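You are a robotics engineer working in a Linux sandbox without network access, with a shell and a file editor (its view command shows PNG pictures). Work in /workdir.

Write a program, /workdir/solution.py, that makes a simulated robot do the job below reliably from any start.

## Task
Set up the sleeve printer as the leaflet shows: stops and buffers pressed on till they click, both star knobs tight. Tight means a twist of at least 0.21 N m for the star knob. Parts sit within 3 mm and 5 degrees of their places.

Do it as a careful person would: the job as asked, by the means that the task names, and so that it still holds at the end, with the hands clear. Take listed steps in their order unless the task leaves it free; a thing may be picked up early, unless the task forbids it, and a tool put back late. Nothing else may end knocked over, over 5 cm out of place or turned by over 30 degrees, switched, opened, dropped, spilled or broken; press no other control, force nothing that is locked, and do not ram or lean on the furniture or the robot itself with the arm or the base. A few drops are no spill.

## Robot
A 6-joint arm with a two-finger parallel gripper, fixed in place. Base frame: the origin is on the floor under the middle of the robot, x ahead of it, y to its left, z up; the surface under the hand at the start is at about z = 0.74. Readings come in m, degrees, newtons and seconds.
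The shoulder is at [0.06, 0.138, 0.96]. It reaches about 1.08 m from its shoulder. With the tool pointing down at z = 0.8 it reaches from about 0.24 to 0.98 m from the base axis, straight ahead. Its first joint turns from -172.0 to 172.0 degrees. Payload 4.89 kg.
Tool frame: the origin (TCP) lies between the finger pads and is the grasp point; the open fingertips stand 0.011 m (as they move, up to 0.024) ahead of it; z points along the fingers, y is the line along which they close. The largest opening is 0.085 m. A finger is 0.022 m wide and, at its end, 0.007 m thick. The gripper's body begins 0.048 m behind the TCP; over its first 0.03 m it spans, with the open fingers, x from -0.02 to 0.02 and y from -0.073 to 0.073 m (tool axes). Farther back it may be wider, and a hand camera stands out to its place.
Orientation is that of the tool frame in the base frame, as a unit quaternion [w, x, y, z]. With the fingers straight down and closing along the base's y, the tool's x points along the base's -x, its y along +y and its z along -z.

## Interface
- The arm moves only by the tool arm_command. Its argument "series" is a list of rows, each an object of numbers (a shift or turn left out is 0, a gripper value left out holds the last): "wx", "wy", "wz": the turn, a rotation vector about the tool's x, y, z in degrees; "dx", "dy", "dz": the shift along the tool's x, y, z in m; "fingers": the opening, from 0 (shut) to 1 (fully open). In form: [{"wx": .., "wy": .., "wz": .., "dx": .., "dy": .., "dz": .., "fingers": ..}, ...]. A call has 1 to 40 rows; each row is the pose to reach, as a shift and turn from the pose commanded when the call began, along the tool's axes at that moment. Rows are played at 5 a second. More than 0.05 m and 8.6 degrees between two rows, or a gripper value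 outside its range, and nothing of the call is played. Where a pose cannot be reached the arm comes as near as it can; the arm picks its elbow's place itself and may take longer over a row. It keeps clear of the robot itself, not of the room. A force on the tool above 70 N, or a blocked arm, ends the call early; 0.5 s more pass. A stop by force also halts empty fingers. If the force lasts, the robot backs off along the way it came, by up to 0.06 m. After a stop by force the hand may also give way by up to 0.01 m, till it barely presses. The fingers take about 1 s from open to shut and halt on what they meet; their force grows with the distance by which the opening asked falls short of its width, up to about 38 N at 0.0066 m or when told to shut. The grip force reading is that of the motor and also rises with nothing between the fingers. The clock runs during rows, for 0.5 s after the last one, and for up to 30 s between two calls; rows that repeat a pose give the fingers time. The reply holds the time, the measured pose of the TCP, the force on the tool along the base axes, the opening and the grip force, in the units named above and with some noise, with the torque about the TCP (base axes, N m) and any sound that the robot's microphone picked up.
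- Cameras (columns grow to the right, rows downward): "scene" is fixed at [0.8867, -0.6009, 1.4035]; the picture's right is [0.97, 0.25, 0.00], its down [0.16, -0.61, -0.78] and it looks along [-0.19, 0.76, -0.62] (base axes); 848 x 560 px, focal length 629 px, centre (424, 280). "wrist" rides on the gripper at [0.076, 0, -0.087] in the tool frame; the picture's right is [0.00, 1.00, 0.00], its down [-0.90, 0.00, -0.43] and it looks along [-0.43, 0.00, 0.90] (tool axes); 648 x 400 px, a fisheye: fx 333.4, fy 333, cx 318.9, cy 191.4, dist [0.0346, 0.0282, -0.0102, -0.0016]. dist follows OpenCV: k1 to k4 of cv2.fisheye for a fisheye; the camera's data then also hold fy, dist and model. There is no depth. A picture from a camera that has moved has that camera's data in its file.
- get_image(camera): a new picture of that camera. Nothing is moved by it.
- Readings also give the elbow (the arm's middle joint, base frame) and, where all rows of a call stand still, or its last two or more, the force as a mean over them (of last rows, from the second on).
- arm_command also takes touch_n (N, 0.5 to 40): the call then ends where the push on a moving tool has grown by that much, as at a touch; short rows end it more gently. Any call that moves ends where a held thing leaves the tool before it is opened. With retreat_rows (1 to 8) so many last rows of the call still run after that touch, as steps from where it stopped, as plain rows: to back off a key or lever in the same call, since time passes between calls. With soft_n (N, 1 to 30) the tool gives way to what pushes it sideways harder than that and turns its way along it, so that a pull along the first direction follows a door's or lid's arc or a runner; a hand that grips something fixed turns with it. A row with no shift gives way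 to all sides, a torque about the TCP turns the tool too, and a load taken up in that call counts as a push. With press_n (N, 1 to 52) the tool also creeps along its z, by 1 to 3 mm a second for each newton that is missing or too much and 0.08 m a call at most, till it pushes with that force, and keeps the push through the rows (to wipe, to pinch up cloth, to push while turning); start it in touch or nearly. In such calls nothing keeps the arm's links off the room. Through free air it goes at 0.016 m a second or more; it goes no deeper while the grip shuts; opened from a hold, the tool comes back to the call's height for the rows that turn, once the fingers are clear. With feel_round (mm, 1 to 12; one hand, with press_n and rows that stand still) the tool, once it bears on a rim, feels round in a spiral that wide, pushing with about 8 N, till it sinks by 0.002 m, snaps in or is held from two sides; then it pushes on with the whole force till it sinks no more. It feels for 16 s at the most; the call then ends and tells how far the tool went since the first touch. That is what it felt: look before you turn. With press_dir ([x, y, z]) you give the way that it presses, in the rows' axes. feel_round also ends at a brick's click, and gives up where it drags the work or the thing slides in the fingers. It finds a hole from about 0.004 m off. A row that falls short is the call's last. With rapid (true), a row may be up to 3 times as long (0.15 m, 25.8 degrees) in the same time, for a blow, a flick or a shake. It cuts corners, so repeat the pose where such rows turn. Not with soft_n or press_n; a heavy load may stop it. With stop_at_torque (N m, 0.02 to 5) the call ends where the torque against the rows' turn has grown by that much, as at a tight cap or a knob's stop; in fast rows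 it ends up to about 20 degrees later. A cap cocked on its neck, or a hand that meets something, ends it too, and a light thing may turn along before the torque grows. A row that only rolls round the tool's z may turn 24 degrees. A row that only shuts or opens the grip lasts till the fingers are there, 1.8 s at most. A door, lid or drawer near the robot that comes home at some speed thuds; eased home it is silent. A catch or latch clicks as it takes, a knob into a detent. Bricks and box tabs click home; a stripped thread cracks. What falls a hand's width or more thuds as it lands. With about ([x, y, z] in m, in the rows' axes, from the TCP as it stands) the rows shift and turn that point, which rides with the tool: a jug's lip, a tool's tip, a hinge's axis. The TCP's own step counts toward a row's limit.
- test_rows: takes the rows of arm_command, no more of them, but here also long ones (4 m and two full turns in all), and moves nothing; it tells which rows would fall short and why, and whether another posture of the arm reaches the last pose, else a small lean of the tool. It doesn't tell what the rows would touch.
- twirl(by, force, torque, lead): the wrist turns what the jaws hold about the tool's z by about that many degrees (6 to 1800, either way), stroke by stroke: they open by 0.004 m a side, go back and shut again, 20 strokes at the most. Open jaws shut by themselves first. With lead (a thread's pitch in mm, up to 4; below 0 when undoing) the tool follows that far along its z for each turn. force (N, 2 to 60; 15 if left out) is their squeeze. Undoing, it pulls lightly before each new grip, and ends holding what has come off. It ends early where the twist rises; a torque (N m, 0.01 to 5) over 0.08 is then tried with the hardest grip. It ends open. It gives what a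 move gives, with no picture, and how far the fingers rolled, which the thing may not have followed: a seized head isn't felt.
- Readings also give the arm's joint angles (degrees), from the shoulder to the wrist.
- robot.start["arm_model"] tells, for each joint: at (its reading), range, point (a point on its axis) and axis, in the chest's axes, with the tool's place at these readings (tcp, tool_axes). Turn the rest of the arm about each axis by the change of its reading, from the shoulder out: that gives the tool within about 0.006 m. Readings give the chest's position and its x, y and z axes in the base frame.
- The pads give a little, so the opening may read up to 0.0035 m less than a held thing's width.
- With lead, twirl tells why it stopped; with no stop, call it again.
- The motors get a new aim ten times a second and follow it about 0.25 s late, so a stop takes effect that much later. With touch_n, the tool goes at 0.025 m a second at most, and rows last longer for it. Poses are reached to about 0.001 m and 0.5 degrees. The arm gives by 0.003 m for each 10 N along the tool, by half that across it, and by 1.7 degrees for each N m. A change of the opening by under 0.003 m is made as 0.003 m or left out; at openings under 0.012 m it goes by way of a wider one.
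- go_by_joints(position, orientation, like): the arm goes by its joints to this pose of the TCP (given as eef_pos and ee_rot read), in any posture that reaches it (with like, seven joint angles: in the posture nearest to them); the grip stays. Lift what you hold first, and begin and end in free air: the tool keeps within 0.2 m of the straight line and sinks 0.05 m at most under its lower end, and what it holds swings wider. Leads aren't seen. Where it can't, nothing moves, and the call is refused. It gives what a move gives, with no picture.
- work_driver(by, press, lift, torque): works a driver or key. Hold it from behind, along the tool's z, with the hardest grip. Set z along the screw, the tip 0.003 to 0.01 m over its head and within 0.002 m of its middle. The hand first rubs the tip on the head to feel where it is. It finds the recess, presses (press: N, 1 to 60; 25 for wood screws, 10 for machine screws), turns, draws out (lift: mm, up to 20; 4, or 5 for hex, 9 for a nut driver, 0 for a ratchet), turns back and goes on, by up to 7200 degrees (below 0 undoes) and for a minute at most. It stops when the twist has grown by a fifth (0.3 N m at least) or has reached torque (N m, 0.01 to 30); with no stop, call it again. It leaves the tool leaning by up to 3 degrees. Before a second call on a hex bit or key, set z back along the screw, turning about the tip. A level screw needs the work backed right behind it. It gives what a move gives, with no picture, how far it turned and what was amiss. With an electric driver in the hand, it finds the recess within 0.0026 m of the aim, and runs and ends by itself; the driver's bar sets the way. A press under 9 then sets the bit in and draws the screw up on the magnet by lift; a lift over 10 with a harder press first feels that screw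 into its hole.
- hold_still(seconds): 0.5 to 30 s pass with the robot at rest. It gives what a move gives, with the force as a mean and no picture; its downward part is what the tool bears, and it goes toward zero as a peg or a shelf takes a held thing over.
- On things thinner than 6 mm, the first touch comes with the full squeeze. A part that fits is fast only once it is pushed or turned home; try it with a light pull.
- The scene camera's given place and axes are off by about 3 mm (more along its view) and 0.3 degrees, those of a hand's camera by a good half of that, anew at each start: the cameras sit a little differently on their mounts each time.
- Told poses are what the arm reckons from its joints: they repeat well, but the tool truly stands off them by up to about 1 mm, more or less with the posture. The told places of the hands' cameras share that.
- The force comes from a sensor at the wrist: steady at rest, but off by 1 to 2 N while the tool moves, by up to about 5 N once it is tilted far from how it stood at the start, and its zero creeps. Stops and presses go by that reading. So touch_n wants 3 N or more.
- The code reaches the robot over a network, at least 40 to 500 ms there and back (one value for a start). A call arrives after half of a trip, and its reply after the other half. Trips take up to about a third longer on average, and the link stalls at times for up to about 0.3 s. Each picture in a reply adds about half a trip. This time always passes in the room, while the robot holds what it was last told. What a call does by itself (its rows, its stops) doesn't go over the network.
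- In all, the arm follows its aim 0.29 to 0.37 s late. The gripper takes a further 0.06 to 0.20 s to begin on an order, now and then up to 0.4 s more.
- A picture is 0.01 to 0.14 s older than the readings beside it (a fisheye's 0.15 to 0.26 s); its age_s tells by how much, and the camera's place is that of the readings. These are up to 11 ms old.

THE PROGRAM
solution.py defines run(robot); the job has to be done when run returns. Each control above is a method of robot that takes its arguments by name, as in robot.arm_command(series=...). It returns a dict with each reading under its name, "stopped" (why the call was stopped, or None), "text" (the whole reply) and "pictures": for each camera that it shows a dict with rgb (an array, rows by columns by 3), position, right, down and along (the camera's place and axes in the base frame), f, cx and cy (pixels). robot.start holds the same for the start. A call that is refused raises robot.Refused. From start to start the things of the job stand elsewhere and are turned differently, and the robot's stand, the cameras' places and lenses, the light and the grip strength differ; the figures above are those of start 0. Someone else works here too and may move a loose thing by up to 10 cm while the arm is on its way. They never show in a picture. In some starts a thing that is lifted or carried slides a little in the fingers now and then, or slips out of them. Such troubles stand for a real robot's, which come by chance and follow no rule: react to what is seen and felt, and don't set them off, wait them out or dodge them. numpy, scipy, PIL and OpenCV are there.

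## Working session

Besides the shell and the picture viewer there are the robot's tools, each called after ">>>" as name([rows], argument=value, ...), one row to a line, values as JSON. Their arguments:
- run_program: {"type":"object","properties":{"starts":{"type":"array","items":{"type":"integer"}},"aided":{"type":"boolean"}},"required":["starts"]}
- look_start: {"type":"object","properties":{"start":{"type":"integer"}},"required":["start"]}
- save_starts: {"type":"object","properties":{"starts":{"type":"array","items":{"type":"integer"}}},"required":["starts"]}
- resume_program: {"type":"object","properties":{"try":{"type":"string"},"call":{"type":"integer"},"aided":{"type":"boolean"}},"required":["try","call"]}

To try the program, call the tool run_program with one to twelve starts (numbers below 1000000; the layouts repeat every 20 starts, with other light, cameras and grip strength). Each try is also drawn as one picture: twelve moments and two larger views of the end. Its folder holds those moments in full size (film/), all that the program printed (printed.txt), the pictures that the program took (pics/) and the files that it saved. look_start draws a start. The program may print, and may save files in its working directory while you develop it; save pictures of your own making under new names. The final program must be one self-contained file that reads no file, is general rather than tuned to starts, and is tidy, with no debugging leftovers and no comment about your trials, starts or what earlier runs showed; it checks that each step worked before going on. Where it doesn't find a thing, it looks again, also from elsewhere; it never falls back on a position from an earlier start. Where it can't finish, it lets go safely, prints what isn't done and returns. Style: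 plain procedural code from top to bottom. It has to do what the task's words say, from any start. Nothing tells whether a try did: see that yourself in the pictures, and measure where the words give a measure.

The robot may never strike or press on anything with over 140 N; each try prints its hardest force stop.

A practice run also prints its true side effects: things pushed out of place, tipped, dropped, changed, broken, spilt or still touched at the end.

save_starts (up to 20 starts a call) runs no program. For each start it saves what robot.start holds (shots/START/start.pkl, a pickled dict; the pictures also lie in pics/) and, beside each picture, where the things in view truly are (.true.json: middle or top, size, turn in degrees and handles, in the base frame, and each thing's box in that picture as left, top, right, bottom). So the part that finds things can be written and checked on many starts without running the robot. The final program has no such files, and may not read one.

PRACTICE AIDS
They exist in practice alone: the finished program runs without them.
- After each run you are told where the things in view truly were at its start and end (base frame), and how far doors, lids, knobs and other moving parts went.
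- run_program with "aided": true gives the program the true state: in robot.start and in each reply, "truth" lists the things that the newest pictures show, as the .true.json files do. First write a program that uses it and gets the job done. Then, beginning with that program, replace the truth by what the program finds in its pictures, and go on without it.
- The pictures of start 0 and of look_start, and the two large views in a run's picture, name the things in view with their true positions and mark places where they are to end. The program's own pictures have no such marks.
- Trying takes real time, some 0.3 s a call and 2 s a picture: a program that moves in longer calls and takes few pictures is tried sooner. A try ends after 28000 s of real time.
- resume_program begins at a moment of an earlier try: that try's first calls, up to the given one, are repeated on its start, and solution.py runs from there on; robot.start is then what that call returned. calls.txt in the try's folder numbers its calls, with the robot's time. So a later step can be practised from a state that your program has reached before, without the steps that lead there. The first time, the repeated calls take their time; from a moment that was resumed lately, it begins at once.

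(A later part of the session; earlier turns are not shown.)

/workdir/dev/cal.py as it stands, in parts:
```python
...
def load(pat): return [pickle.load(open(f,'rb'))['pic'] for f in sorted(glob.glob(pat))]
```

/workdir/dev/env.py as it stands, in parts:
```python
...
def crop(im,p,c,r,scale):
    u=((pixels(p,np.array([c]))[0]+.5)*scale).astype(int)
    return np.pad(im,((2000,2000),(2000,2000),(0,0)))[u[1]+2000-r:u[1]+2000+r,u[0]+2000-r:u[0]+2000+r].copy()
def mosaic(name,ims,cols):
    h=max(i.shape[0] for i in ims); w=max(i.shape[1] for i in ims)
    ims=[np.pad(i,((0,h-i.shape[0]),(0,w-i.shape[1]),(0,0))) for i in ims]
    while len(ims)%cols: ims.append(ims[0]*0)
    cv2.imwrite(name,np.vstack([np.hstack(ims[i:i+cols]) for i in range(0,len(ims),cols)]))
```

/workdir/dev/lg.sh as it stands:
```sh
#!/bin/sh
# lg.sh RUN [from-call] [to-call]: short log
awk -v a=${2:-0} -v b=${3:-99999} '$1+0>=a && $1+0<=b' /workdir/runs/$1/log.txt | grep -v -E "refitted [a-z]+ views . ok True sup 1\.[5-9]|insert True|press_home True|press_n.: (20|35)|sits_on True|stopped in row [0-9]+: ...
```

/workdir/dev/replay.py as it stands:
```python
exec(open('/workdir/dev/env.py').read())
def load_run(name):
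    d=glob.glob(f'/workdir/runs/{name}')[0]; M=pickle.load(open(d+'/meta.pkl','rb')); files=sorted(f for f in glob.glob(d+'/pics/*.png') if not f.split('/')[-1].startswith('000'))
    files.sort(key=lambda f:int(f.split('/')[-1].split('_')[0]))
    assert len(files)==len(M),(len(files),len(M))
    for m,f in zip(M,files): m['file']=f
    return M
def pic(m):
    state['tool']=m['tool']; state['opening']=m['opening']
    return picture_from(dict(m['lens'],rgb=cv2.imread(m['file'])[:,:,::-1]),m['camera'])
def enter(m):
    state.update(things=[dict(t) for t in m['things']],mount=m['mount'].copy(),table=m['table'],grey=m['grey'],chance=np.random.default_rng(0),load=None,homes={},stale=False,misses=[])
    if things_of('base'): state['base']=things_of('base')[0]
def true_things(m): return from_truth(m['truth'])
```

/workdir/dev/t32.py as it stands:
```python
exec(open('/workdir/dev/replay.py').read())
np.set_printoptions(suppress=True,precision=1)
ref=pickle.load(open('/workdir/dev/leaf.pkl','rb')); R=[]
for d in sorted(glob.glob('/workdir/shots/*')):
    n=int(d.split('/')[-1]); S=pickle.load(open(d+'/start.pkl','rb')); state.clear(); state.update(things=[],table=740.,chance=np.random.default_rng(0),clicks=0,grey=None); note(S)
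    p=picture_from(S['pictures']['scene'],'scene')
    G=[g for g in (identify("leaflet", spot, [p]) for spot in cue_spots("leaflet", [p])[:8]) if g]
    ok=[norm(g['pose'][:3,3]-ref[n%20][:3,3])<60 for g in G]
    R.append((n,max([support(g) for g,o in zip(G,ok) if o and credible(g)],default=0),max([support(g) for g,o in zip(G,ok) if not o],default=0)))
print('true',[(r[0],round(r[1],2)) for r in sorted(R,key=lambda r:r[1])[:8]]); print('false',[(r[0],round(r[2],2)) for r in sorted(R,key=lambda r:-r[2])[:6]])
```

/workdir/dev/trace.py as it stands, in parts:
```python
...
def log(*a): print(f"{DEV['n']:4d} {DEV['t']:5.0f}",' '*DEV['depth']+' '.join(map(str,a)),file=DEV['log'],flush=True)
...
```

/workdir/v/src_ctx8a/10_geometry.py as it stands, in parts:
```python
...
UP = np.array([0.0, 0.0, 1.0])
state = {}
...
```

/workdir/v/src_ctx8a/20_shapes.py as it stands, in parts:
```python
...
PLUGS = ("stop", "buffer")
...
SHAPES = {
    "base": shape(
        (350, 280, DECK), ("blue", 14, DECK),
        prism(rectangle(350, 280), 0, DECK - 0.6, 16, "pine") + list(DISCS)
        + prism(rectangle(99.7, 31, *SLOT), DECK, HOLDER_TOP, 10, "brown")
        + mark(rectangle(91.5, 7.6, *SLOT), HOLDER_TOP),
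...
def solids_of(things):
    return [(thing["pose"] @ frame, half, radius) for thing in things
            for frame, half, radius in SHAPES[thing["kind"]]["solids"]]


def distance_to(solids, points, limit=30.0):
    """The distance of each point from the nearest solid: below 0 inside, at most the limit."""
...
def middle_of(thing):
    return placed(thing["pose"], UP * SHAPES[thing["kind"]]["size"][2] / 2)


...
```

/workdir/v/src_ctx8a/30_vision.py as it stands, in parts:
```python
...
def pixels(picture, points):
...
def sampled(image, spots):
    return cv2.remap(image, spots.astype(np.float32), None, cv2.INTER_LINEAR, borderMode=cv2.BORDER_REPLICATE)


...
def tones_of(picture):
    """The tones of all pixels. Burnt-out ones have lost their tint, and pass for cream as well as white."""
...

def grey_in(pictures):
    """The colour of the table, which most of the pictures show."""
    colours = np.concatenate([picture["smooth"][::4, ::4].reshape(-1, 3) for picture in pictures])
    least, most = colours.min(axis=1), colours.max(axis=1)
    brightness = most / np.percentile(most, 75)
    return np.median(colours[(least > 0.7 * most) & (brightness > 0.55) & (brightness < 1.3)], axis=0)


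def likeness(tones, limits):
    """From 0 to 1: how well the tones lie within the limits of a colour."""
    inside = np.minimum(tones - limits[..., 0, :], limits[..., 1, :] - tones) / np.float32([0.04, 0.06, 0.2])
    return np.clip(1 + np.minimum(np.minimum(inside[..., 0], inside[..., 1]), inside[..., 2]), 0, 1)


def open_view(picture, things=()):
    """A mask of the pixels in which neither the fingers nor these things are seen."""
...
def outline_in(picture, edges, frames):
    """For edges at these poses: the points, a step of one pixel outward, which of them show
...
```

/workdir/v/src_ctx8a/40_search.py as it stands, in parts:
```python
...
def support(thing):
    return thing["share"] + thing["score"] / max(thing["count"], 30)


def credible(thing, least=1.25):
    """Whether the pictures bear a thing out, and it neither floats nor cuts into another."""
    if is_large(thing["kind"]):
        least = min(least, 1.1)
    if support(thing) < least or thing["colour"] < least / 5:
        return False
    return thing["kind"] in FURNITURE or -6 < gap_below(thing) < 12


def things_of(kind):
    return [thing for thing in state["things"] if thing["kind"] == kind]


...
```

```bash
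cd /workdir; grep -E "=====" runs/029_start319/log.txt | sed -E 's/ +/ /g'; n=$(grep -E "== plate done" runs/029_start319/log.txt | sed -n 2p | awk '{print $1}'); W=150 dev/lg.sh 029_start319 $n $((n+420)) | head -90
```

```text
 101 261 install ======== bed done 
 150 371 install ======== stop done 
 201 486 install ======== stop done 
 253 604 install ======== stop done 
 450 1157 install ======== buffer done (139s)
 504 1279 install ======== buffer done 
 545 1374 install ======== screen done 
 584 1457 install ======== plate done 
 622 1536 install ======== plate done 
 622 1536 refitted plate views 3 ok True sup 1.14 share 0.76 n 222 col 0.30 moved 1.1 
 622 1536 measure plate True [774.7 45.9 813.6] tilt 0.0 
 622 1536 install ======== plate done 
 635 1560 refitted knob views 3 ok True sup 1.36 share 0.85 n 155 col 0.20 moved 0.4 
 635 1560 measure knob True [ 798.8 -226.7 757.6] tilt 0.0 
 644 1581 refitted plate views 3 ok True sup 1.17 share 0.83 n 223 col 0.30 moved 0.1 
 644 1581 measure plate True [647.7 173.8 813.3] tilt 0.0 
 644 1581 plan_move tip [0. 0. 9.] w 30.6 open 42.6 lean 0/0 roll -9/-11 to [-90. 100.5 78. ] 
 652 1601 pick True w 28.3 F [0.3, -0.2, -1.6] off [ 0.4 0. -0.4][-0. -0.1 0. ] first 0.80 
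 663 1619 slide knob True [-0. -0. 0.] -0.0 
 664 1622 let_go at [-0.2 -0. 0.8][0.2 0.2 0.1] F [-0.2, -0.3, -0.1]
 675 1646 refitted knob views 3 ok False sup 1.12 share 0.84 n 161 col 0.00 moved 0.8 
 675 1646 measure knob False [647.4 173.3 836.7] tilt 0.1 
 758 1849 survey missing ['knob'] (29s)
 768 1874 refitted knob views 3 ok False sup 1.11 share 0.84 n 161 col 0.00 moved 0.7 
 768 1874 measure knob False [647.4 173.3 836.7] tilt 0.1 
 781 1900 refitted knob views 3 ok True sup 1.29 share 0.78 n 157 col 0.47 moved 0.4 
 781 1900 measure knob True [ 995.7 -105.1 757.1] tilt 0.0 
 791 1923 refitted plate views 3 ok False sup 0.55 share 0.45 n 191 col 0.28 moved 5.0 
 791 1923 measure plate False [647.7 173.8 813.3] tilt 0.0 
 791 1923 plan_move tip [0. 0. 9.] w 30.6 open 42.6 lean 8/8 roll 2/-12 to [-90. 100.5 78. ] 
 799 1944 pick True w 28.3 F [0.9, -0.3, -1.1] off [-0.5 -0. -0.7][-0. 0.4 -0. ] first 0.00 
 803 1953 travel FAILED goal [643.9 172.4 874.9][-22.3 170.3 1.6] at [644. 172.5 881.3][-22.1 169.7 2.1] 
 803 1953 insert False [ 0.4 0.2 32.4][ 0.2 -0.6 -0.1] 
 807 1966 let_go at [-0. 0.3 0.8][ 0. -0.1 0.3] F [1.2, -0.1, -0.3]
 809 1970 put_down done 
 819 1994 refitted knob views 3 ok False sup 1.13 share 0.86 n 161 col 0.00 moved 0.7 
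 819 1994 measure knob False [647.4 173.3 836.7] tilt 0.1 
 832 2019 refitted knob views 3 ok True sup 1.42 share 0.85 n 158 col 0.24 moved 0.9 
 832 2019 measure knob True [ 843.3 -193.4 757.2] tilt 0.0 
 841 2040 refitted plate views 3 ok False sup 0.47 share 0.34 n 178 col 0.29 moved 7.5 
 841 2040 measure plate False [647.7 173.8 813.3] tilt 0.0 
 841 2040 plan_move tip [0. 0. 9.] w 30.6 open 42.6 lean 0/0 roll 6/49 to [-90. 100.5 78. ] 
 849 2060 pick True w 28.3 F [1.0, 0.3, -0.9] off [0.7 0. 0.5][-0. 0.1 -0. ] first 0.80 
 853 2069 travel FAILED goal [648. 172.8 876.4][ -69. -166.2 0.1] at [647.8 173.3 882.3][ 68.9 166.3 -0.2] 
 853 2069 insert False [-0.5 0.2 31.9][-0. -0. 0.] 
 863 2091 let_go at [-0.7 0.3 0.6][ 0.2 -0.1 0.2] F [0.5, -0.4, 0.4]
 865 2095 put_down done 
 875 2118 refitted knob views 3 ok False sup 1.12 share 0.83 n 162 col 0.00 moved 0.8 
 875 2118 measure knob False [647.4 173.3 836.7] tilt 0.1 
 888 2143 refitted knob views 3 ok True sup 1.47 share 0.86 n 159 col 0.34 moved 1.4 
 888 2143 measure knob True [ 800.7 -221.3 757.6] tilt 0.0 
 897 2163 refitted plate views 3 ok False sup 0.50 share 0.40 n 212 col 0.26 moved 4.6 
 897 2163 measure plate False [647.7 173.8 813.3] tilt 0.0 
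 897 2163 plan_move tip [0. 0. 9.] w 30.6 open 42.6 lean 0/0 roll 3/-71 to [-90. 100.5 78. ] 
 907 2187 pick True w 28.3 F [0.1, -0.4, -0.3] off [-0.6 0. -0.3][ 0. -0.2 0. ] first 0.76 
 911 2198 travel FAILED goal [647.3 172.7 875.6][ 109.3 -142.6 0.1] at [647.4 172.5 882. ][ 109.4 -142.8 0.4] 
 911 2198 insert False [-0.2 -0.3 32.4][-0.2 -0. -0.1] 
 919 2218 let_go at [0.3 0.3 1. ][ 0. -0.2 0.2] F [0.7, -0.1, 0.3]
 921 2222 put_down done 
 931 2245 refitted knob views 3 ok False sup 1.09 share 0.81 n 161 col 0.04 moved 0.8 
 931 2245 measure knob False [647.4 173.3 836.7] tilt 0.1 
 944 2270 refitted knob views 3 ok True sup 1.46 share 0.85 n 159 col 0.31 moved 0.9 
 944 2270 refitted other pack views 3 ok False sup 1.37 share 0.85 n 298 col 0.17 moved 0.2 
 944 2270 measure knob True [ 801.2 -221.7 757.4] tilt 0.0 
 953 2290 refitted plate views 3 ok False sup 0.46 share 0.37 n 200 col 0.24 moved 4.4 
 953 2290 measure plate False [647.7 173.8 813.3] tilt 0.0 
 953 2290 plan_move tip [0. 0. 9.] w 30.6 open 42.6 lean 0/0 roll 4/-11 to [-90. 100.5 78. ] 
 961 2311 pick True w 28.3 F [0.5, 0.1, -0.7] off [0.3 0. 0. ][-0. -0.1 -0. ] first 0.81 
 965 2320 travel FAILED goal [647.7 173.4 875.9][ 23.4 -178.3 0. ] at [647.4 173.5 882.1][ 23.5 -177.9 0.7] 
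 965 2320 insert False [-0.6 -0. 32.2][-0.4 0.5 0.1] 
 969 2333 let_go at [ 0. -0. 0.7][-0.4 -0. 0.2] F [0.9, -0.5, -0.2]
 971 2337 put_down done 
 981 2360 refitted knob views 3 ok False sup 1.14 share 0.84 n 161 col 0.03 moved 0.5 
 981 2360 measure knob False [647.4 173.3 836.7] tilt 0.1 
 994 2385 refitted knob views 3 ok True sup 1.45 share 0.86 n 159 col 0.31 moved 0.6 
 994 2385 refitted other pack views 2 ok False sup 1.51 share 0.97 n 180 col 0.15 moved 0.5 
 994 2385 measure knob True [ 751.8 -214.6 757.1] tilt 0.0 
1003 2405 refitted plate views 3 ok False sup 0.52 share 0.40 n 191 col 0.31 moved 8.9 
1003 2405 measure plate False [647.7 173.8 813.3] tilt 0.0 
1003 2405 plan_move tip [0. 0. 9.] w 30.6 open 42.6 lean 8/8 roll 2/46 to [-90. 100.5 78. ] 
1011 2427 pick True w 28.3 F [-0.3, -0.4, -0.5] off [0.5 0. 0.5][ 0. 0.1 -0. ] first 0.81 
1015 2436 travel FAILED goal [650.1 170.6 876.1][ -66.1 -159.3 -4.5] at [650. 170.1 881.6][ -66.3 -159.5 -4.5] 
1015 2436 insert False [ 0.3 -0.5 31.5][ 0.1 -0.2 -0.1] 
1021 2453 let_go at [ 0.3 -0.3 0.2][-0. -0.2 0.1] F [-0.5, -0.1, 2.8]
1023 2457 put_down done 
1033 2480 refitted knob views 3 ok False sup 1.13 share 0.84 n 161 col 0.01 moved 0.8 
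1033 2480 measure knob False [647.4 173.3 836.7] tilt 0.1 
```

View /workdir/runs/029_start319/film.png

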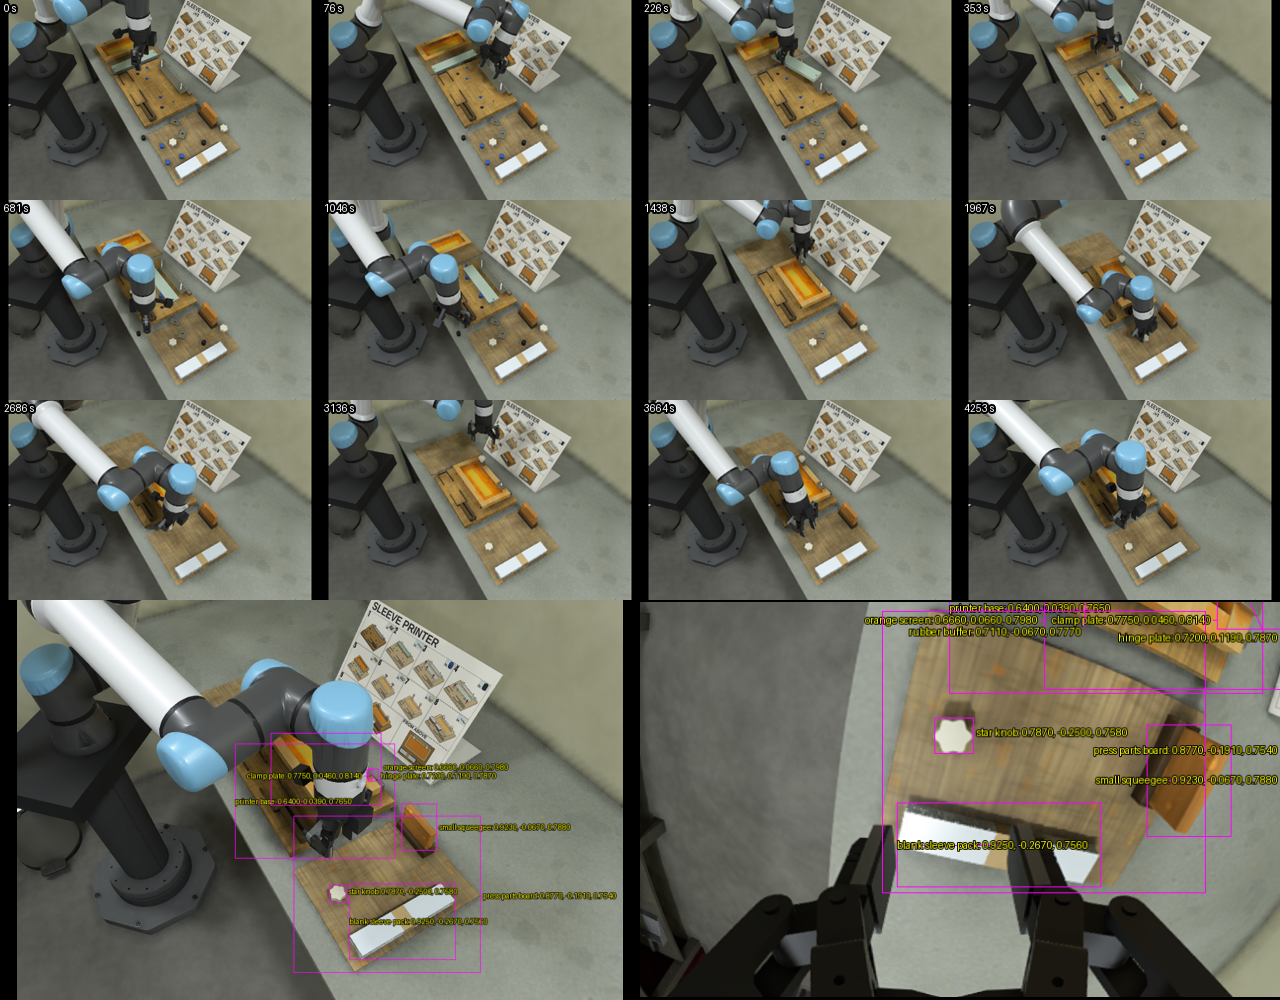

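```bash
cd /workdir; cat > dev/t37.py <<'E'
exec(open('/workdir/dev/replay.py').read())
ims=[]
for r,n,c in [('029_start319',675,(647.4,173.3,836.7)),('029_start319',635,(798.8,-226.7,757.6)),('029_start319',781,(995.7,-105.1,757.1))]:
    M=load_run(r); ms=[m for m in M if m['n']<=n][-3:]; enter(ms[0]); print(state['grey'])
    for m in ms:
        p=pic(m); im=cv2.resize(cv2.imread(m['file']),None,fx=4,fy=4,interpolation=cv2.INTER_CUBIC); ims.append(crop(im,p,np.array(c),170,4))
        k=min(things_of('knob'),key=lambda t:norm(middle_of(t)-c))
        pts,step,shown,outl=outline_in(p,SHAPES['knob']['edges'],k['pose']); s=shown&outl
        t=sampled(tones_of(p),pixels(p,pts[s]-step[s]*1.8)[None])[0]
        print(n,'top',sampled(tones_of(p),pixels(p,np.array([c])+UP*12)[None])[0][0],'rim',np.percentile(t,(25,50,75),axis=0).T.ravel())
mosaic('/workdir/v/k.png',ims,3)
E
python3 dev/t37.py; W=150 dev/lg.sh 029_start319 253 451
```

```text
[192.94 166.14 136.62]
675 top [ 0.09 -0.04 -0.03] rim [ 0.08  0.09  0.12 -0.08 -0.06 -0.05 -0.09 -0.03 -0.02]
675 top [ 0.08 -0.05 -0.03] rim [ 0.08  0.09  0.18 -0.2  -0.06 -0.05 -0.43 -0.05 -0.03]
675 top [ 0.09 -0.05 -0.03] rim [ 0.09  0.1   0.11 -0.12 -0.06 -0.05 -0.35 -0.05 -0.03]
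[192.94 166.14 136.62]
635 top [ 0.08 -0.04  0.1 ] rim [ 0.08  0.08  0.12 -0.11 -0.04 -0.04 -0.26  0.1   0.11]
635 top [ 0.08 -0.02  0.13] rim [ 0.08  0.08  0.17 -0.22 -0.03 -0.02 -0.67  0.1   0.13]
635 top [ 0.08 -0.04  0.13] rim [ 0.08  0.08  0.14 -0.15 -0.04 -0.04 -0.35  0.11  0.13]
[192.94 166.14 136.62]
781 top [-0.01 -0.01  0.32] rim [-0.01  0.    0.05 -0.02 -0.01 -0.01  0.16  0.3   0.31]
781 top [-0.01  0.    0.32] rim [ 0.01  0.12  0.16 -0.19 -0.14 -0.02 -0.9  -0.56  0.28]
781 top [ 0.08 -0.03  0.16] rim [ 0.08  0.19  0.46 -0.73 -0.25 -0.04 -0.85 -0.49  0.14]
 253 604 install ======== stop done 
 268 634 measure buffer True [ 672.3 -230.9 749.7] tilt 0.0 
 268 634 plan_move tip [0. 0. 3.] w 18 open 30 lean 0/0 roll -53/-3 to [-125. -24.5 27.4] 
 274 651 reach_for FAILED [ -0. 0.5 -39.9][ 0.1 0. -0. ] 
 274 651 pick False w 29.9 F [0.8, -0.9, 0.4] 
 284 673 refitted buffer views 3 ok False sup 0.52 share 0.35 n 114 col 0.99 moved 13.3 
 284 673 measure buffer False [534.1 109.8 778.3] tilt 0.1 
 297 699 refitted buffer views 3 ok False sup 0.19 share 0.28 n 102 col 0.63 moved 15.0 
 297 699 measure buffer False [ 672.3 -230.9 749.7] tilt 0.0 
 393 1016 survey missing ['pack'] (132s)
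 401 1041 refitted buffer views 3 ok False sup 0.66 share 0.46 n 114 col 0.98 moved 3.1 
 401 1041 measure buffer False [534.1 109.8 778.3] tilt 0.1 
 414 1067 measure buffer True [ 645.4 -216.5 749.8] tilt 0.0 
 414 1067 plan_move tip [0. 0. 3.] w 18 open 30 lean 0/0 roll -7/-3 to [-125. -24.5 27.4] 
 424 1091 pick True w 15.6 F [0.7, -0.2, -0.4] off [ 0.1 0. -0.2][ 0. -0.1 0. ] first 0.58 
 430 1103 slide buffer True [ 0. -0. -0.3] 0.0 
 432 1114 > arm_command {'press_n': 9, 'feel_round': 3} z 0.7952 F [1.1, 0.6, 1.1] T [-0.07, 0.06, 0.01] w 0.0179 the tool went since the first touch:
 432 1114 let_go at [-0.5 -0.4 1.5][ 0.7 -0.3 -0.4] F [1.1, 0.6, 1.1]
 444 1140 refitted buffer views 3 ok True sup 1.41 share 0.95 n 135 col 1.00 moved 1.1 
 444 1140 measure buffer True [533.9 109.6 777.9] tilt 0.0 
 450 1157 install ======== buffer done (139s)
```

View /workdir/v/k.png

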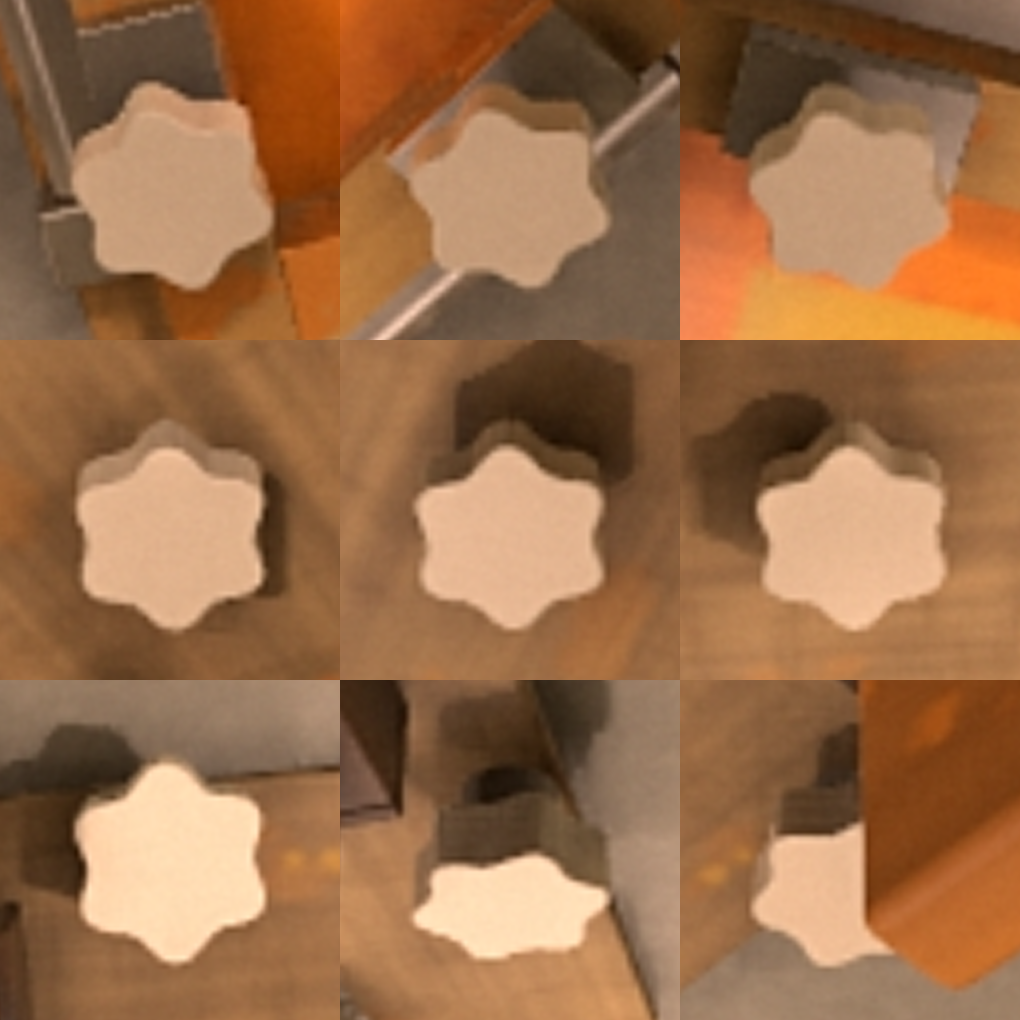

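```bash
cd /workdir
cat > dev/t35.py <<'E'
exec(open('/workdir/dev/replay.py').read())
np.set_printoptions(suppress=True,precision=2)
def new(pictures):
    colours = np.concatenate([picture["smooth"][::4, ::4].reshape(-1, 3) for picture in pictures])
    brightness = colours[:, 1] / np.percentile(colours[:, 1], 75)
    colours = colours[(brightness > 0.55) & (brightness < 1.3)]
    tints = colours / np.median(colours, axis=0)
    return np.median(colours[tints.min(axis=1) > 0.8 * tints.max(axis=1)], axis=0)
def tone(a,b): l=np.log(a/b); return np.array([l[0]-l[1],l[2]-l[1],l[1]])
for d in sorted(glob.glob('/workdir/runs/02[59]_*')):
    M=load_run(d.split('/')[-1]); enter([m for m in M if m['label'].startswith('measure')][0])
    W=[pic(m) for m in M[:11] if m['camera']=='wrist'][:9]
    g=np.mgrid[200:1200:10,-500:800:10,740:741].reshape(3,-1).T; dist=distance_to(solids_of(state['things']),g,200); g=g[(dist>20)&(dist<120)]
    C=[]
    for p in W:
        u=pixels(p,g)[None]; ok=sampled(open_view(p,state['things']),u)[0]>.99; C.append(sampled(p['smooth'],u)[0][ok])
    C=np.concatenate(C); t=np.median(np.log(C/C[:,1:2]),0); t=np.exp(t)*np.median(C[:,1])
    print(d[-3:],'table',t.round(),'ratio',round(float(t.min()/t.max()),2),'now',tone(grey_in(W),t),'new',tone(new(W),t))
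E
python3 dev/t35.py
```

```text
116 table [106. 101.  90.] ratio 0.85 now [ 0.   -0.02  0.03] new [ 0.01 -0.03  0.  ]
132 table [135. 133. 120.] ratio 0.89 now [ 0.   -0.03 -0.04] new [ 0.01 -0.05 -0.03]
160 table [78. 79. 72.] ratio 0.91 now [ 0.   -0.02  0.04] new [ 0.01 -0.03  0.03]
161 table [121. 113.  94.] ratio 0.77 now [ 0.   -0.01 -0.  ] new [ 0.01 -0.04 -0.02]
163 table [124. 118. 100.] ratio 0.8 now [ 0.   -0.01  0.02] new [ 0.01 -0.04  0.01]
167 table [131. 129. 113.] ratio 0.86 now [ 0.01 -0.01 -0.03] new [ 0.01 -0.02 -0.04]
172 table [125. 123. 109.] ratio 0.87 now [ 0.   -0.03 -0.07] new [ 0.01 -0.04 -0.08]
173 table [112. 109.  95.] ratio 0.85 now [ 0.   -0.01 -0.02] new [ 0.01 -0.02 -0.04]
174 table [116. 124. 117.] ratio 0.94 now [ 0.01 -0.02 -0.01] new [ 0.01 -0.02 -0.01]
178 table [123. 113.  92.] ratio 0.75 now [ 0.01  0.   -0.01] new [ 0.01 -0.02 -0.03]
160 table [78. 79. 72.] ratio 0.91 now [ 0.   -0.02  0.05] new [ 0.01 -0.03  0.03]
309 table [122. 119. 100.] ratio 0.81 now [ 0.   -0.02  0.01] new [ 0.01 -0.03  0.  ]
312 table [109. 110. 104.] ratio 0.95 now [-0.   -0.02 -0.02] new [ 0.   -0.04 -0.02]
315 table [101. 100.  89.] ratio 0.89 now [ 0.01 -0.01  0.04] new [ 0.01 -0.02  0.01]
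317 table [121. 123. 109.] ratio 0.89 now [ 0.01 -0.03  0.09] new [ 0.01 -0.05  0.08]
318 table [129. 129. 111.] ratio 0.86 now [ 0.   -0.04  0.01] new [ 0.01 -0.06 -0.01]
319 table [136. 110.  88.] ratio 0.65 now [-0.06  0.02  0.42] new [ 0.01 -0.05 -0.01]
329 table [152. 139. 114.] ratio 0.75 now [-0.   -0.02  0.02] new [ 0.01 -0.04 -0.01]
333 table [132. 143. 137.] ratio 0.92 now [ 0.01 -0.04 -0.01] new [ 0.01 -0.03 -0.01]
336 table [116. 125. 116.] ratio 0.93 now [ 0.01 -0.03  0.05] new [ 0.01 -0.04  0.04]
348 table [111. 116. 105.] ratio 0.9 now [ 0.01 -0.03  0.08] new [ 0.02 -0.06  0.07]
354 table [115. 114.  97.] ratio 0.84 now [ 0.01  0.   -0.03] new [ 0.01 -0.   -0.04]
```

```bash
cd /workdir; python3 - <<'E'
p='src/30_vision.py'; s=open(p).read()
a=s.index('def grey_in('); b=s.index('def likeness(')
s=s[:a]+'''def grey_in(pictures):
    """The colour of the table, which most of the pictures show, whatever the camera's gain and cast."""
    colours = np.concatenate([picture["smooth"][::4, ::4].reshape(-1, 3) for picture in pictures])
    brightness = colours[:, 1] / np.percentile(colours[:, 1], 75)
    colours = colours[(brightness > 0.6) & (brightness < 1.35)]
    grey = np.median(colours, axis=0)
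    for least in (0.8, 0.87):
        tints = colours / grey
        grey = np.median(colours[tints.min(axis=1) > least * tints.max(axis=1)], axis=0)
    return grey


'''+s[b:]
open(p,'w').write(s)
p='src/40_search.py'; s=open(p).read()
old='''    if support(thing) < least or thing["colour"] < least / 5:
        return False
'''
new='''    told_by_shape = thing["share"] > 0.75 and thing["kind"] not in PLUGS
    if support(thing) < least or not (told_by_shape or thing["colour"] > least / 5):
        return False
'''
assert old in s; open(p,'w').write(s.replace(old,new))
E
python3 dev/t35.py | cut -c1-75; python3 dev/t32.py | sed 's/np.float64//g'
```

```text
116 table [106. 101.  90.] ratio 0.85 now [ 0.   -0.02  0.03] new [ 0.01 -0
132 table [135. 133. 120.] ratio 0.89 now [ 0.   -0.03 -0.03] new [ 0.01 -0
160 table [78. 79. 72.] ratio 0.91 now [ 0.   -0.02  0.05] new [ 0.01 -0.03
161 table [121. 113.  94.] ratio 0.77 now [ 0.   -0.03 -0.  ] new [ 0.01 -0
163 table [124. 118. 100.] ratio 0.8 now [ 0.   -0.03  0.03] new [ 0.01 -0.
167 table [131. 129. 113.] ratio 0.86 now [ 0.01 -0.02 -0.03] new [ 0.01 -0
172 table [125. 123. 109.] ratio 0.87 now [ 0.   -0.03 -0.07] new [ 0.01 -0
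173 table [112. 109.  95.] ratio 0.85 now [ 0.   -0.01 -0.02] new [ 0.01 -0
174 table [116. 124. 117.] ratio 0.94 now [ 0.   -0.01 -0.  ] new [ 0.01 -0
178 table [123. 113.  92.] ratio 0.75 now [ 0.01 -0.01 -0.02] new [ 0.01 -0
160 table [78. 79. 72.] ratio 0.91 now [ 0.   -0.02  0.05] new [ 0.01 -0.03
309 table [122. 119. 100.] ratio 0.81 now [ 0.01 -0.02  0.02] new [ 0.01 -0
312 table [109. 110. 104.] ratio 0.95 now [-0.   -0.02 -0.01] new [ 0.   -0
315 table [101. 100.  89.] ratio 0.89 now [ 0.01 -0.01  0.02] new [ 0.01 -0
317 table [121. 123. 109.] ratio 0.89 now [ 0.   -0.03  0.09] new [ 0.01 -0
318 table [129. 129. 111.] ratio 0.86 now [ 0.   -0.04  0.01] new [ 0.01 -0
319 table [136. 110.  88.] ratio 0.65 now [ 0.   -0.04  0.  ] new [ 0.01 -0
329 table [152. 139. 114.] ratio 0.75 now [ 0.   -0.03  0.01] new [ 0.01 -0
333 table [132. 143. 137.] ratio 0.92 now [-0.   -0.02  0.  ] new [ 0.01 -0
336 table [116. 125. 116.] ratio 0.93 now [ 0.01 -0.02  0.05] new [ 0.01 -0
348 table [111. 116. 105.] ratio 0.9 now [ 0.   -0.03  0.1 ] new [ 0.02 -0.
354 table [115. 114.  97.] ratio 0.84 now [ 0.01  0.   -0.03] new [ 0.01 -0
true [(348, 0), (309, (1.22)), (305, (1.46)), (17, (1.51)), (5, (1.54)), (13, (1.54)), (331, (1.56)), (326, (1.56))]
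false [(322, (1.14)), (19, (1.07)), (310, (1.04)), (12, (0.99)), (328, (0.96)), (323, (0.94))]
```

>>> save_starts(starts=[400,401,402,403,404,405,406,407,408,409,410,411,412,413,414,415,416,417,418,419])

```text
shots/400: start.pkl, pics/000_scene.true.json, pics/000_wrist.true.json
shots/401: start.pkl, pics/000_scene.true.json, pics/000_wrist.true.json
shots/402: start.pkl, pics/000_scene.true.json, pics/000_wrist.true.json
shots/403: start.pkl, pics/000_scene.true.json, pics/000_wrist.true.json
shots/404: start.pkl, pics/000_scene.true.json, pics/000_wrist.true.json
shots/405: start.pkl, pics/000_scene.true.json, pics/000_wrist.true.json
shots/406: start.pkl, pics/000_scene.true.json, pics/000_wrist.true.json
shots/407: start.pkl, pics/000_scene.true.json, pics/000_wrist.true.json
shots/408: start.pkl, pics/000_scene.true.json, pics/000_wrist.true.json
shots/409: start.pkl, pics/000_scene.true.json, pics/000_wrist.true.json
shots/410: start.pkl, pics/000_scene.true.json, pics/000_wrist.true.json
shots/411: start.pkl, pics/000_scene.true.json, pics/000_wrist.true.json
shots/412: start.pkl, pics/000_scene.true.json, pics/000_wrist.true.json
shots/413: start.pkl, pics/000_scene.true.json, pics/000_wrist.true.json
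shots/414: start.pkl, pics/000_scene.true.json, pics/000_wrist.true.json
shots/415: start.pkl, pics/000_scene.true.json, pics/000_wrist.true.json
shots/416: start.pkl, pics/000_scene.true.json, pics/000_wrist.true.json
shots/417: start.pkl, pics/000_scene.true.json, pics/000_wrist.true.json
shots/418: start.pkl, pics/000_scene.true.json, pics/000_wrist.true.json
shots/419: start.pkl, pics/000_scene.true.json, pics/000_wrist.true.json
```

>>> save_starts(starts=[420,421,422,423,424,425,426,427,428,429,430,431,432,433,434,435,436,437,438,439])

```text
shots/420: start.pkl, pics/000_scene.true.json, pics/000_wrist.true.json
shots/421: start.pkl, pics/000_scene.true.json, pics/000_wrist.true.json
shots/422: start.pkl, pics/000_scene.true.json, pics/000_wrist.true.json
shots/423: start.pkl, pics/000_scene.true.json, pics/000_wrist.true.json
shots/424: start.pkl, pics/000_scene.true.json, pics/000_wrist.true.json
shots/425: start.pkl, pics/000_scene.true.json, pics/000_wrist.true.json
shots/426: start.pkl, pics/000_scene.true.json, pics/000_wrist.true.json
shots/427: start.pkl, pics/000_scene.true.json, pics/000_wrist.true.json
shots/428: start.pkl, pics/000_scene.true.json, pics/000_wrist.true.json
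shots/429: start.pkl, pics/000_scene.true.json, pics/000_wrist.true.json
shots/430: start.pkl, pics/000_scene.true.json, pics/000_wrist.true.json
shots/431: start.pkl, pics/000_scene.true.json, pics/000_wrist.true.json
shots/432: start.pkl, pics/000_scene.true.json, pics/000_wrist.true.json
shots/433: start.pkl, pics/000_scene.true.json, pics/000_wrist.true.json
shots/434: start.pkl, pics/000_scene.true.json, pics/000_wrist.true.json
shots/435: start.pkl, pics/000_scene.true.json, pics/000_wrist.true.json
shots/436: start.pkl, pics/000_scene.true.json, pics/000_wrist.true.json
shots/437: start.pkl, pics/000_scene.true.json, pics/000_wrist.true.json
shots/438: start.pkl, pics/000_scene.true.json, pics/000_wrist.true.json
shots/439: start.pkl, pics/000_scene.true.json, pics/000_wrist.true.json
```

>>> save_starts(starts=[440,441,442,443,444,445,446,447,448,449,450,451,452,453,454,455,456,457,458,459])

```text
shots/440: start.pkl, pics/000_scene.true.json, pics/000_wrist.true.json
shots/441: start.pkl, pics/000_scene.true.json, pics/000_wrist.true.json
shots/442: start.pkl, pics/000_scene.true.json, pics/000_wrist.true.json
shots/443: start.pkl, pics/000_scene.true.json, pics/000_wrist.true.json
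shots/444: start.pkl, pics/000_scene.true.json, pics/000_wrist.true.json
shots/445: start.pkl, pics/000_scene.true.json, pics/000_wrist.true.json
shots/446: start.pkl, pics/000_scene.true.json, pics/000_wrist.true.json
shots/447: start.pkl, pics/000_scene.true.json, pics/000_wrist.true.json
shots/448: start.pkl, pics/000_scene.true.json, pics/000_wrist.true.json
shots/449: start.pkl, pics/000_scene.true.json, pics/000_wrist.true.json
shots/450: start.pkl, pics/000_scene.true.json, pics/000_wrist.true.json
shots/451: start.pkl, pics/000_scene.true.json, pics/000_wrist.true.json
shots/452: start.pkl, pics/000_scene.true.json, pics/000_wrist.true.json
shots/453: start.pkl, pics/000_scene.true.json, pics/000_wrist.true.json
shots/454: start.pkl, pics/000_scene.true.json, pics/000_wrist.true.json
shots/455: start.pkl, pics/000_scene.true.json, pics/000_wrist.true.json
shots/456: start.pkl, pics/000_scene.true.json, pics/000_wrist.true.json
shots/457: start.pkl, pics/000_scene.true.json, pics/000_wrist.true.json
shots/458: start.pkl, pics/000_scene.true.json, pics/000_wrist.true.json
shots/459: start.pkl, pics/000_scene.true.json, pics/000_wrist.true.json
```

>>> save_starts(starts=[460,461,462,463,464,465,466,467,468,469,470,471,472,473,474,475,476,477,478,479])

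```text
shots/460: start.pkl, pics/000_scene.true.json, pics/000_wrist.true.json
shots/461: start.pkl, pics/000_scene.true.json, pics/000_wrist.true.json
shots/462: start.pkl, pics/000_scene.true.json, pics/000_wrist.true.json
shots/463: start.pkl, pics/000_scene.true.json, pics/000_wrist.true.json
shots/464: start.pkl, pics/000_scene.true.json, pics/000_wrist.true.json
shots/465: start.pkl, pics/000_scene.true.json, pics/000_wrist.true.json
shots/466: start.pkl, pics/000_scene.true.json, pics/000_wrist.true.json
shots/467: start.pkl, pics/000_scene.true.json, pics/000_wrist.true.json
shots/468: start.pkl, pics/000_scene.true.json, pics/000_wrist.true.json
shots/469: start.pkl, pics/000_scene.true.json, pics/000_wrist.true.json
shots/470: start.pkl, pics/000_scene.true.json, pics/000_wrist.true.json
shots/471: start.pkl, pics/000_scene.true.json, pics/000_wrist.true.json
shots/472: start.pkl, pics/000_scene.true.json, pics/000_wrist.true.json
shots/473: start.pkl, pics/000_scene.true.json, pics/000_wrist.true.json
shots/474: start.pkl, pics/000_scene.true.json, pics/000_wrist.true.json
shots/475: start.pkl, pics/000_scene.true.json, pics/000_wrist.true.json
shots/476: start.pkl, pics/000_scene.true.json, pics/000_wrist.true.json
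shots/477: start.pkl, pics/000_scene.true.json, pics/000_wrist.true.json
shots/478: start.pkl, pics/000_scene.true.json, pics/000_wrist.true.json
shots/479: start.pkl, pics/000_scene.true.json, pics/000_wrist.true.json
```

>>> save_starts(starts=[480,481,482,483,484,485,486,487,488,489,490,491,492,493,494,495,496,497,498,499])

```text
shots/480: start.pkl, pics/000_scene.true.json, pics/000_wrist.true.json
shots/481: start.pkl, pics/000_scene.true.json, pics/000_wrist.true.json
shots/482: start.pkl, pics/000_scene.true.json, pics/000_wrist.true.json
shots/483: start.pkl, pics/000_scene.true.json, pics/000_wrist.true.json
shots/484: start.pkl, pics/000_scene.true.json, pics/000_wrist.true.json
shots/485: start.pkl, pics/000_scene.true.json, pics/000_wrist.true.json
shots/486: start.pkl, pics/000_scene.true.json, pics/000_wrist.true.json
shots/487: start.pkl, pics/000_scene.true.json, pics/000_wrist.true.json
shots/488: start.pkl, pics/000_scene.true.json, pics/000_wrist.true.json
shots/489: start.pkl, pics/000_scene.true.json, pics/000_wrist.true.json
shots/490: start.pkl, pics/000_scene.true.json, pics/000_wrist.true.json
shots/491: start.pkl, pics/000_scene.true.json, pics/000_wrist.true.json
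shots/492: start.pkl, pics/000_scene.true.json, pics/000_wrist.true.json
shots/493: start.pkl, pics/000_scene.true.json, pics/000_wrist.true.json
shots/494: start.pkl, pics/000_scene.true.json, pics/000_wrist.true.json
shots/495: start.pkl, pics/000_scene.true.json, pics/000_wrist.true.json
shots/496: start.pkl, pics/000_scene.true.json, pics/000_wrist.true.json
shots/497: start.pkl, pics/000_scene.true.json, pics/000_wrist.true.json
shots/498: start.pkl, pics/000_scene.true.json, pics/000_wrist.true.json
shots/499: start.pkl, pics/000_scene.true.json, pics/000_wrist.true.json
```

>>> save_starts(starts=[500,501,502,503,504,505,506,507,508,509,510,511,512,513,514,515,516,517,518,519])

```text
shots/500: start.pkl, pics/000_scene.true.json, pics/000_wrist.true.json
shots/501: start.pkl, pics/000_scene.true.json, pics/000_wrist.true.json
shots/502: start.pkl, pics/000_scene.true.json, pics/000_wrist.true.json
shots/503: start.pkl, pics/000_scene.true.json, pics/000_wrist.true.json
shots/504: start.pkl, pics/000_scene.true.json, pics/000_wrist.true.json
shots/505: start.pkl, pics/000_scene.true.json, pics/000_wrist.true.json
shots/506: start.pkl, pics/000_scene.true.json, pics/000_wrist.true.json
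shots/507: start.pkl, pics/000_scene.true.json, pics/000_wrist.true.json
shots/508: start.pkl, pics/000_scene.true.json, pics/000_wrist.true.json
shots/509: start.pkl, pics/000_scene.true.json, pics/000_wrist.true.json
shots/510: start.pkl, pics/000_scene.true.json, pics/000_wrist.true.json
shots/511: start.pkl, pics/000_scene.true.json, pics/000_wrist.true.json
shots/512: start.pkl, pics/000_scene.true.json, pics/000_wrist.true.json
shots/513: start.pkl, pics/000_scene.true.json, pics/000_wrist.true.json
shots/514: start.pkl, pics/000_scene.true.json, pics/000_wrist.true.json
shots/515: start.pkl, pics/000_scene.true.json, pics/000_wrist.true.json
shots/516: start.pkl, pics/000_scene.true.json, pics/000_wrist.true.json
shots/517: start.pkl, pics/000_scene.true.json, pics/000_wrist.true.json
shots/518: start.pkl, pics/000_scene.true.json, pics/000_wrist.true.json
shots/519: start.pkl, pics/000_scene.true.json, pics/000_wrist.true.json
```

>>> save_starts(starts=[520,521,522,523,524,525,526,527,528,529,530,531,532,533,534,535,536,537,538,539])

```text
shots/520: start.pkl, pics/000_scene.true.json, pics/000_wrist.true.json
shots/521: start.pkl, pics/000_scene.true.json, pics/000_wrist.true.json
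shots/522: start.pkl, pics/000_scene.true.json, pics/000_wrist.true.json
shots/523: start.pkl, pics/000_scene.true.json, pics/000_wrist.true.json
shots/524: start.pkl, pics/000_scene.true.json, pics/000_wrist.true.json
shots/525: start.pkl, pics/000_scene.true.json, pics/000_wrist.true.json
shots/526: start.pkl, pics/000_scene.true.json, pics/000_wrist.true.json
shots/527: start.pkl, pics/000_scene.true.json, pics/000_wrist.true.json
shots/528: start.pkl, pics/000_scene.true.json, pics/000_wrist.true.json
shots/529: start.pkl, pics/000_scene.true.json, pics/000_wrist.true.json
shots/530: start.pkl, pics/000_scene.true.json, pics/000_wrist.true.json
shots/531: start.pkl, pics/000_scene.true.json, pics/000_wrist.true.json
shots/532: start.pkl, pics/000_scene.true.json, pics/000_wrist.true.json
shots/533: start.pkl, pics/000_scene.true.json, pics/000_wrist.true.json
shots/534: start.pkl, pics/000_scene.true.json, pics/000_wrist.true.json
shots/535: start.pkl, pics/000_scene.true.json, pics/000_wrist.true.json
shots/536: start.pkl, pics/000_scene.true.json, pics/000_wrist.true.json
shots/537: start.pkl, pics/000_scene.true.json, pics/000_wrist.true.json
shots/538: start.pkl, pics/000_scene.true.json, pics/000_wrist.true.json
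shots/539: start.pkl, pics/000_scene.true.json, pics/000_wrist.true.json
```

>>> save_starts(starts=[540,541,542,543,544,545,546,547,548,549,550,551,552,553,554,555,556,557,558,559])

```text
shots/540: start.pkl, pics/000_scene.true.json, pics/000_wrist.true.json
shots/541: start.pkl, pics/000_scene.true.json, pics/000_wrist.true.json
shots/542: start.pkl, pics/000_scene.true.json, pics/000_wrist.true.json
shots/543: start.pkl, pics/000_scene.true.json, pics/000_wrist.true.json
shots/544: start.pkl, pics/000_scene.true.json, pics/000_wrist.true.json
shots/545: start.pkl, pics/000_scene.true.json, pics/000_wrist.true.json
shots/546: start.pkl, pics/000_scene.true.json, pics/000_wrist.true.json
shots/547: start.pkl, pics/000_scene.true.json, pics/000_wrist.true.json
shots/548: start.pkl, pics/000_scene.true.json, pics/000_wrist.true.json
shots/549: start.pkl, pics/000_scene.true.json, pics/000_wrist.true.json
shots/550: start.pkl, pics/000_scene.true.json, pics/000_wrist.true.json
shots/551: start.pkl, pics/000_scene.true.json, pics/000_wrist.true.json
shots/552: start.pkl, pics/000_scene.true.json, pics/000_wrist.true.json
shots/553: start.pkl, pics/000_scene.true.json, pics/000_wrist.true.json
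shots/554: start.pkl, pics/000_scene.true.json, pics/000_wrist.true.json
shots/555: start.pkl, pics/000_scene.true.json, pics/000_wrist.true.json
shots/556: start.pkl, pics/000_scene.true.json, pics/000_wrist.true.json
shots/557: start.pkl, pics/000_scene.true.json, pics/000_wrist.true.json
shots/558: start.pkl, pics/000_scene.true.json, pics/000_wrist.true.json
shots/559: start.pkl, pics/000_scene.true.json, pics/000_wrist.true.json
```

```bash
cd /workdir; cat > dev/t38.py <<'E'
exec(open('/workdir/dev/replay.py').read())
R={}; IM={}
for d in sorted(glob.glob('/workdir/shots/*')):
    n=int(d.split('/')[-1]); S=pickle.load(open(d+'/start.pkl','rb')); im=S['pictures']['wrist']['rgb'].astype(np.float32); IM[n]=d
    g=grey_in([{'smooth':cv2.GaussianBlur(im,(0,0),1)}]); y=im[...,1]
    hp=np.abs(y-cv2.medianBlur(y,3)); noise=np.mean(hp[hp<np.percentile(hp,80)])
    a=cv2.GaussianBlur(y,(0,0),.7); b=cv2.GaussianBlur(y,(0,0),2.5); ga,gb=(np.hypot(*np.gradient(x)) for x in(a,b)); e=gb>np.percentile(gb,98)
    sg=grey_in([{'smooth':S['pictures']['scene']['rgb'].astype(np.float32)}])
    R[n]=dict(bright=np.percentile(y,85),warm=np.log(g[0]/g[2]),green=np.log(g[1]**2/g[0]/g[2]),noise=noise/np.percentile(y,85)*100,sharp=np.percentile(ga[e],90)/np.percentile(gb[e],90),scene=sg[1],swarm=np.log(sg[0]/sg[2]),clip=(im.max(2)>250).mean()*100)
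pick=[]
for k in R[0]:
    o=sorted(R,key=lambda n:R[n][k]); print(k,'median %.2f'%R[o[len(o)//2]][k],*[f'{n}:{R[n][k]:.2f}' for n in o[:5]],'...',*[f'{n}:{R[n][k]:.2f}' for n in o[-5:]]); pick+=[(k+'-',o[0]),(k+'+',o[-1])]
ims=[]
for k,n in pick[:12]:
    im=cv2.resize(cv2.imread(IM[n]+'/pics/000_wrist.png'),(486,300)); cv2.putText(im,f'{n} {k}',(5,25),0,.8,(0,0,255),2); ims.append(im)
mosaic('/workdir/v/ext.png',ims,4)
E
python3 dev/t38.py; python3 dev/t32.py | sed 's/np.float64//g'
```

```text
bright median 143.00 451:94.00 316:98.00 483:99.00 505:101.00 341:103.00 ... 348:183.00 490:185.00 428:190.00 457:194.00 537:195.00
warm median 0.13 492:-0.07 487:-0.07 466:-0.02 469:-0.01 357:-0.00 ... 516:0.48 552:0.56 300:0.56 416:0.62 480:0.66
green median 0.10 558:0.03 520:0.03 549:0.03 342:0.04 548:0.04 ... 508:0.21 538:0.21 514:0.21 300:0.23 480:0.23
noise median 0.00 0:0.00 1:0.00 11:0.00 12:0.00 14:0.00 ... 321:0.57 548:0.57 353:0.58 332:0.59 495:0.65
sharp median 2.18 542:1.75 327:1.78 311:1.79 418:1.80 449:1.80 ... 337:2.49 550:2.50 537:2.63 408:2.71 317:2.74
scene median 134.00 160:38.00 430:93.00 450:100.00 485:105.00 354:106.00 ... 503:161.00 474:164.00 329:167.00 325:168.00 346:169.00
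swarm median 0.17 542:0.00 548:0.01 539:0.02 430:0.02 504:0.03 ... 400:0.31 402:0.32 355:0.32 4:0.34 454:0.51
clip median 0.01 14:0.00 15:0.00 16:0.00 160:0.00 2:0.00 ... 490:1.43 537:1.65 518:2.12 329:4.69 457:4.73
true [(348, 0), (517, 0), (528, (1.13)), (309, (1.22)), (508, (1.45)), (305, (1.46)), (431, (1.48)), (466, (1.49))]
false [(517, (1.59)), (410, (1.45)), (505, (1.34)), (476, (1.3)), (322, (1.14)), (548, (1.08))]
```

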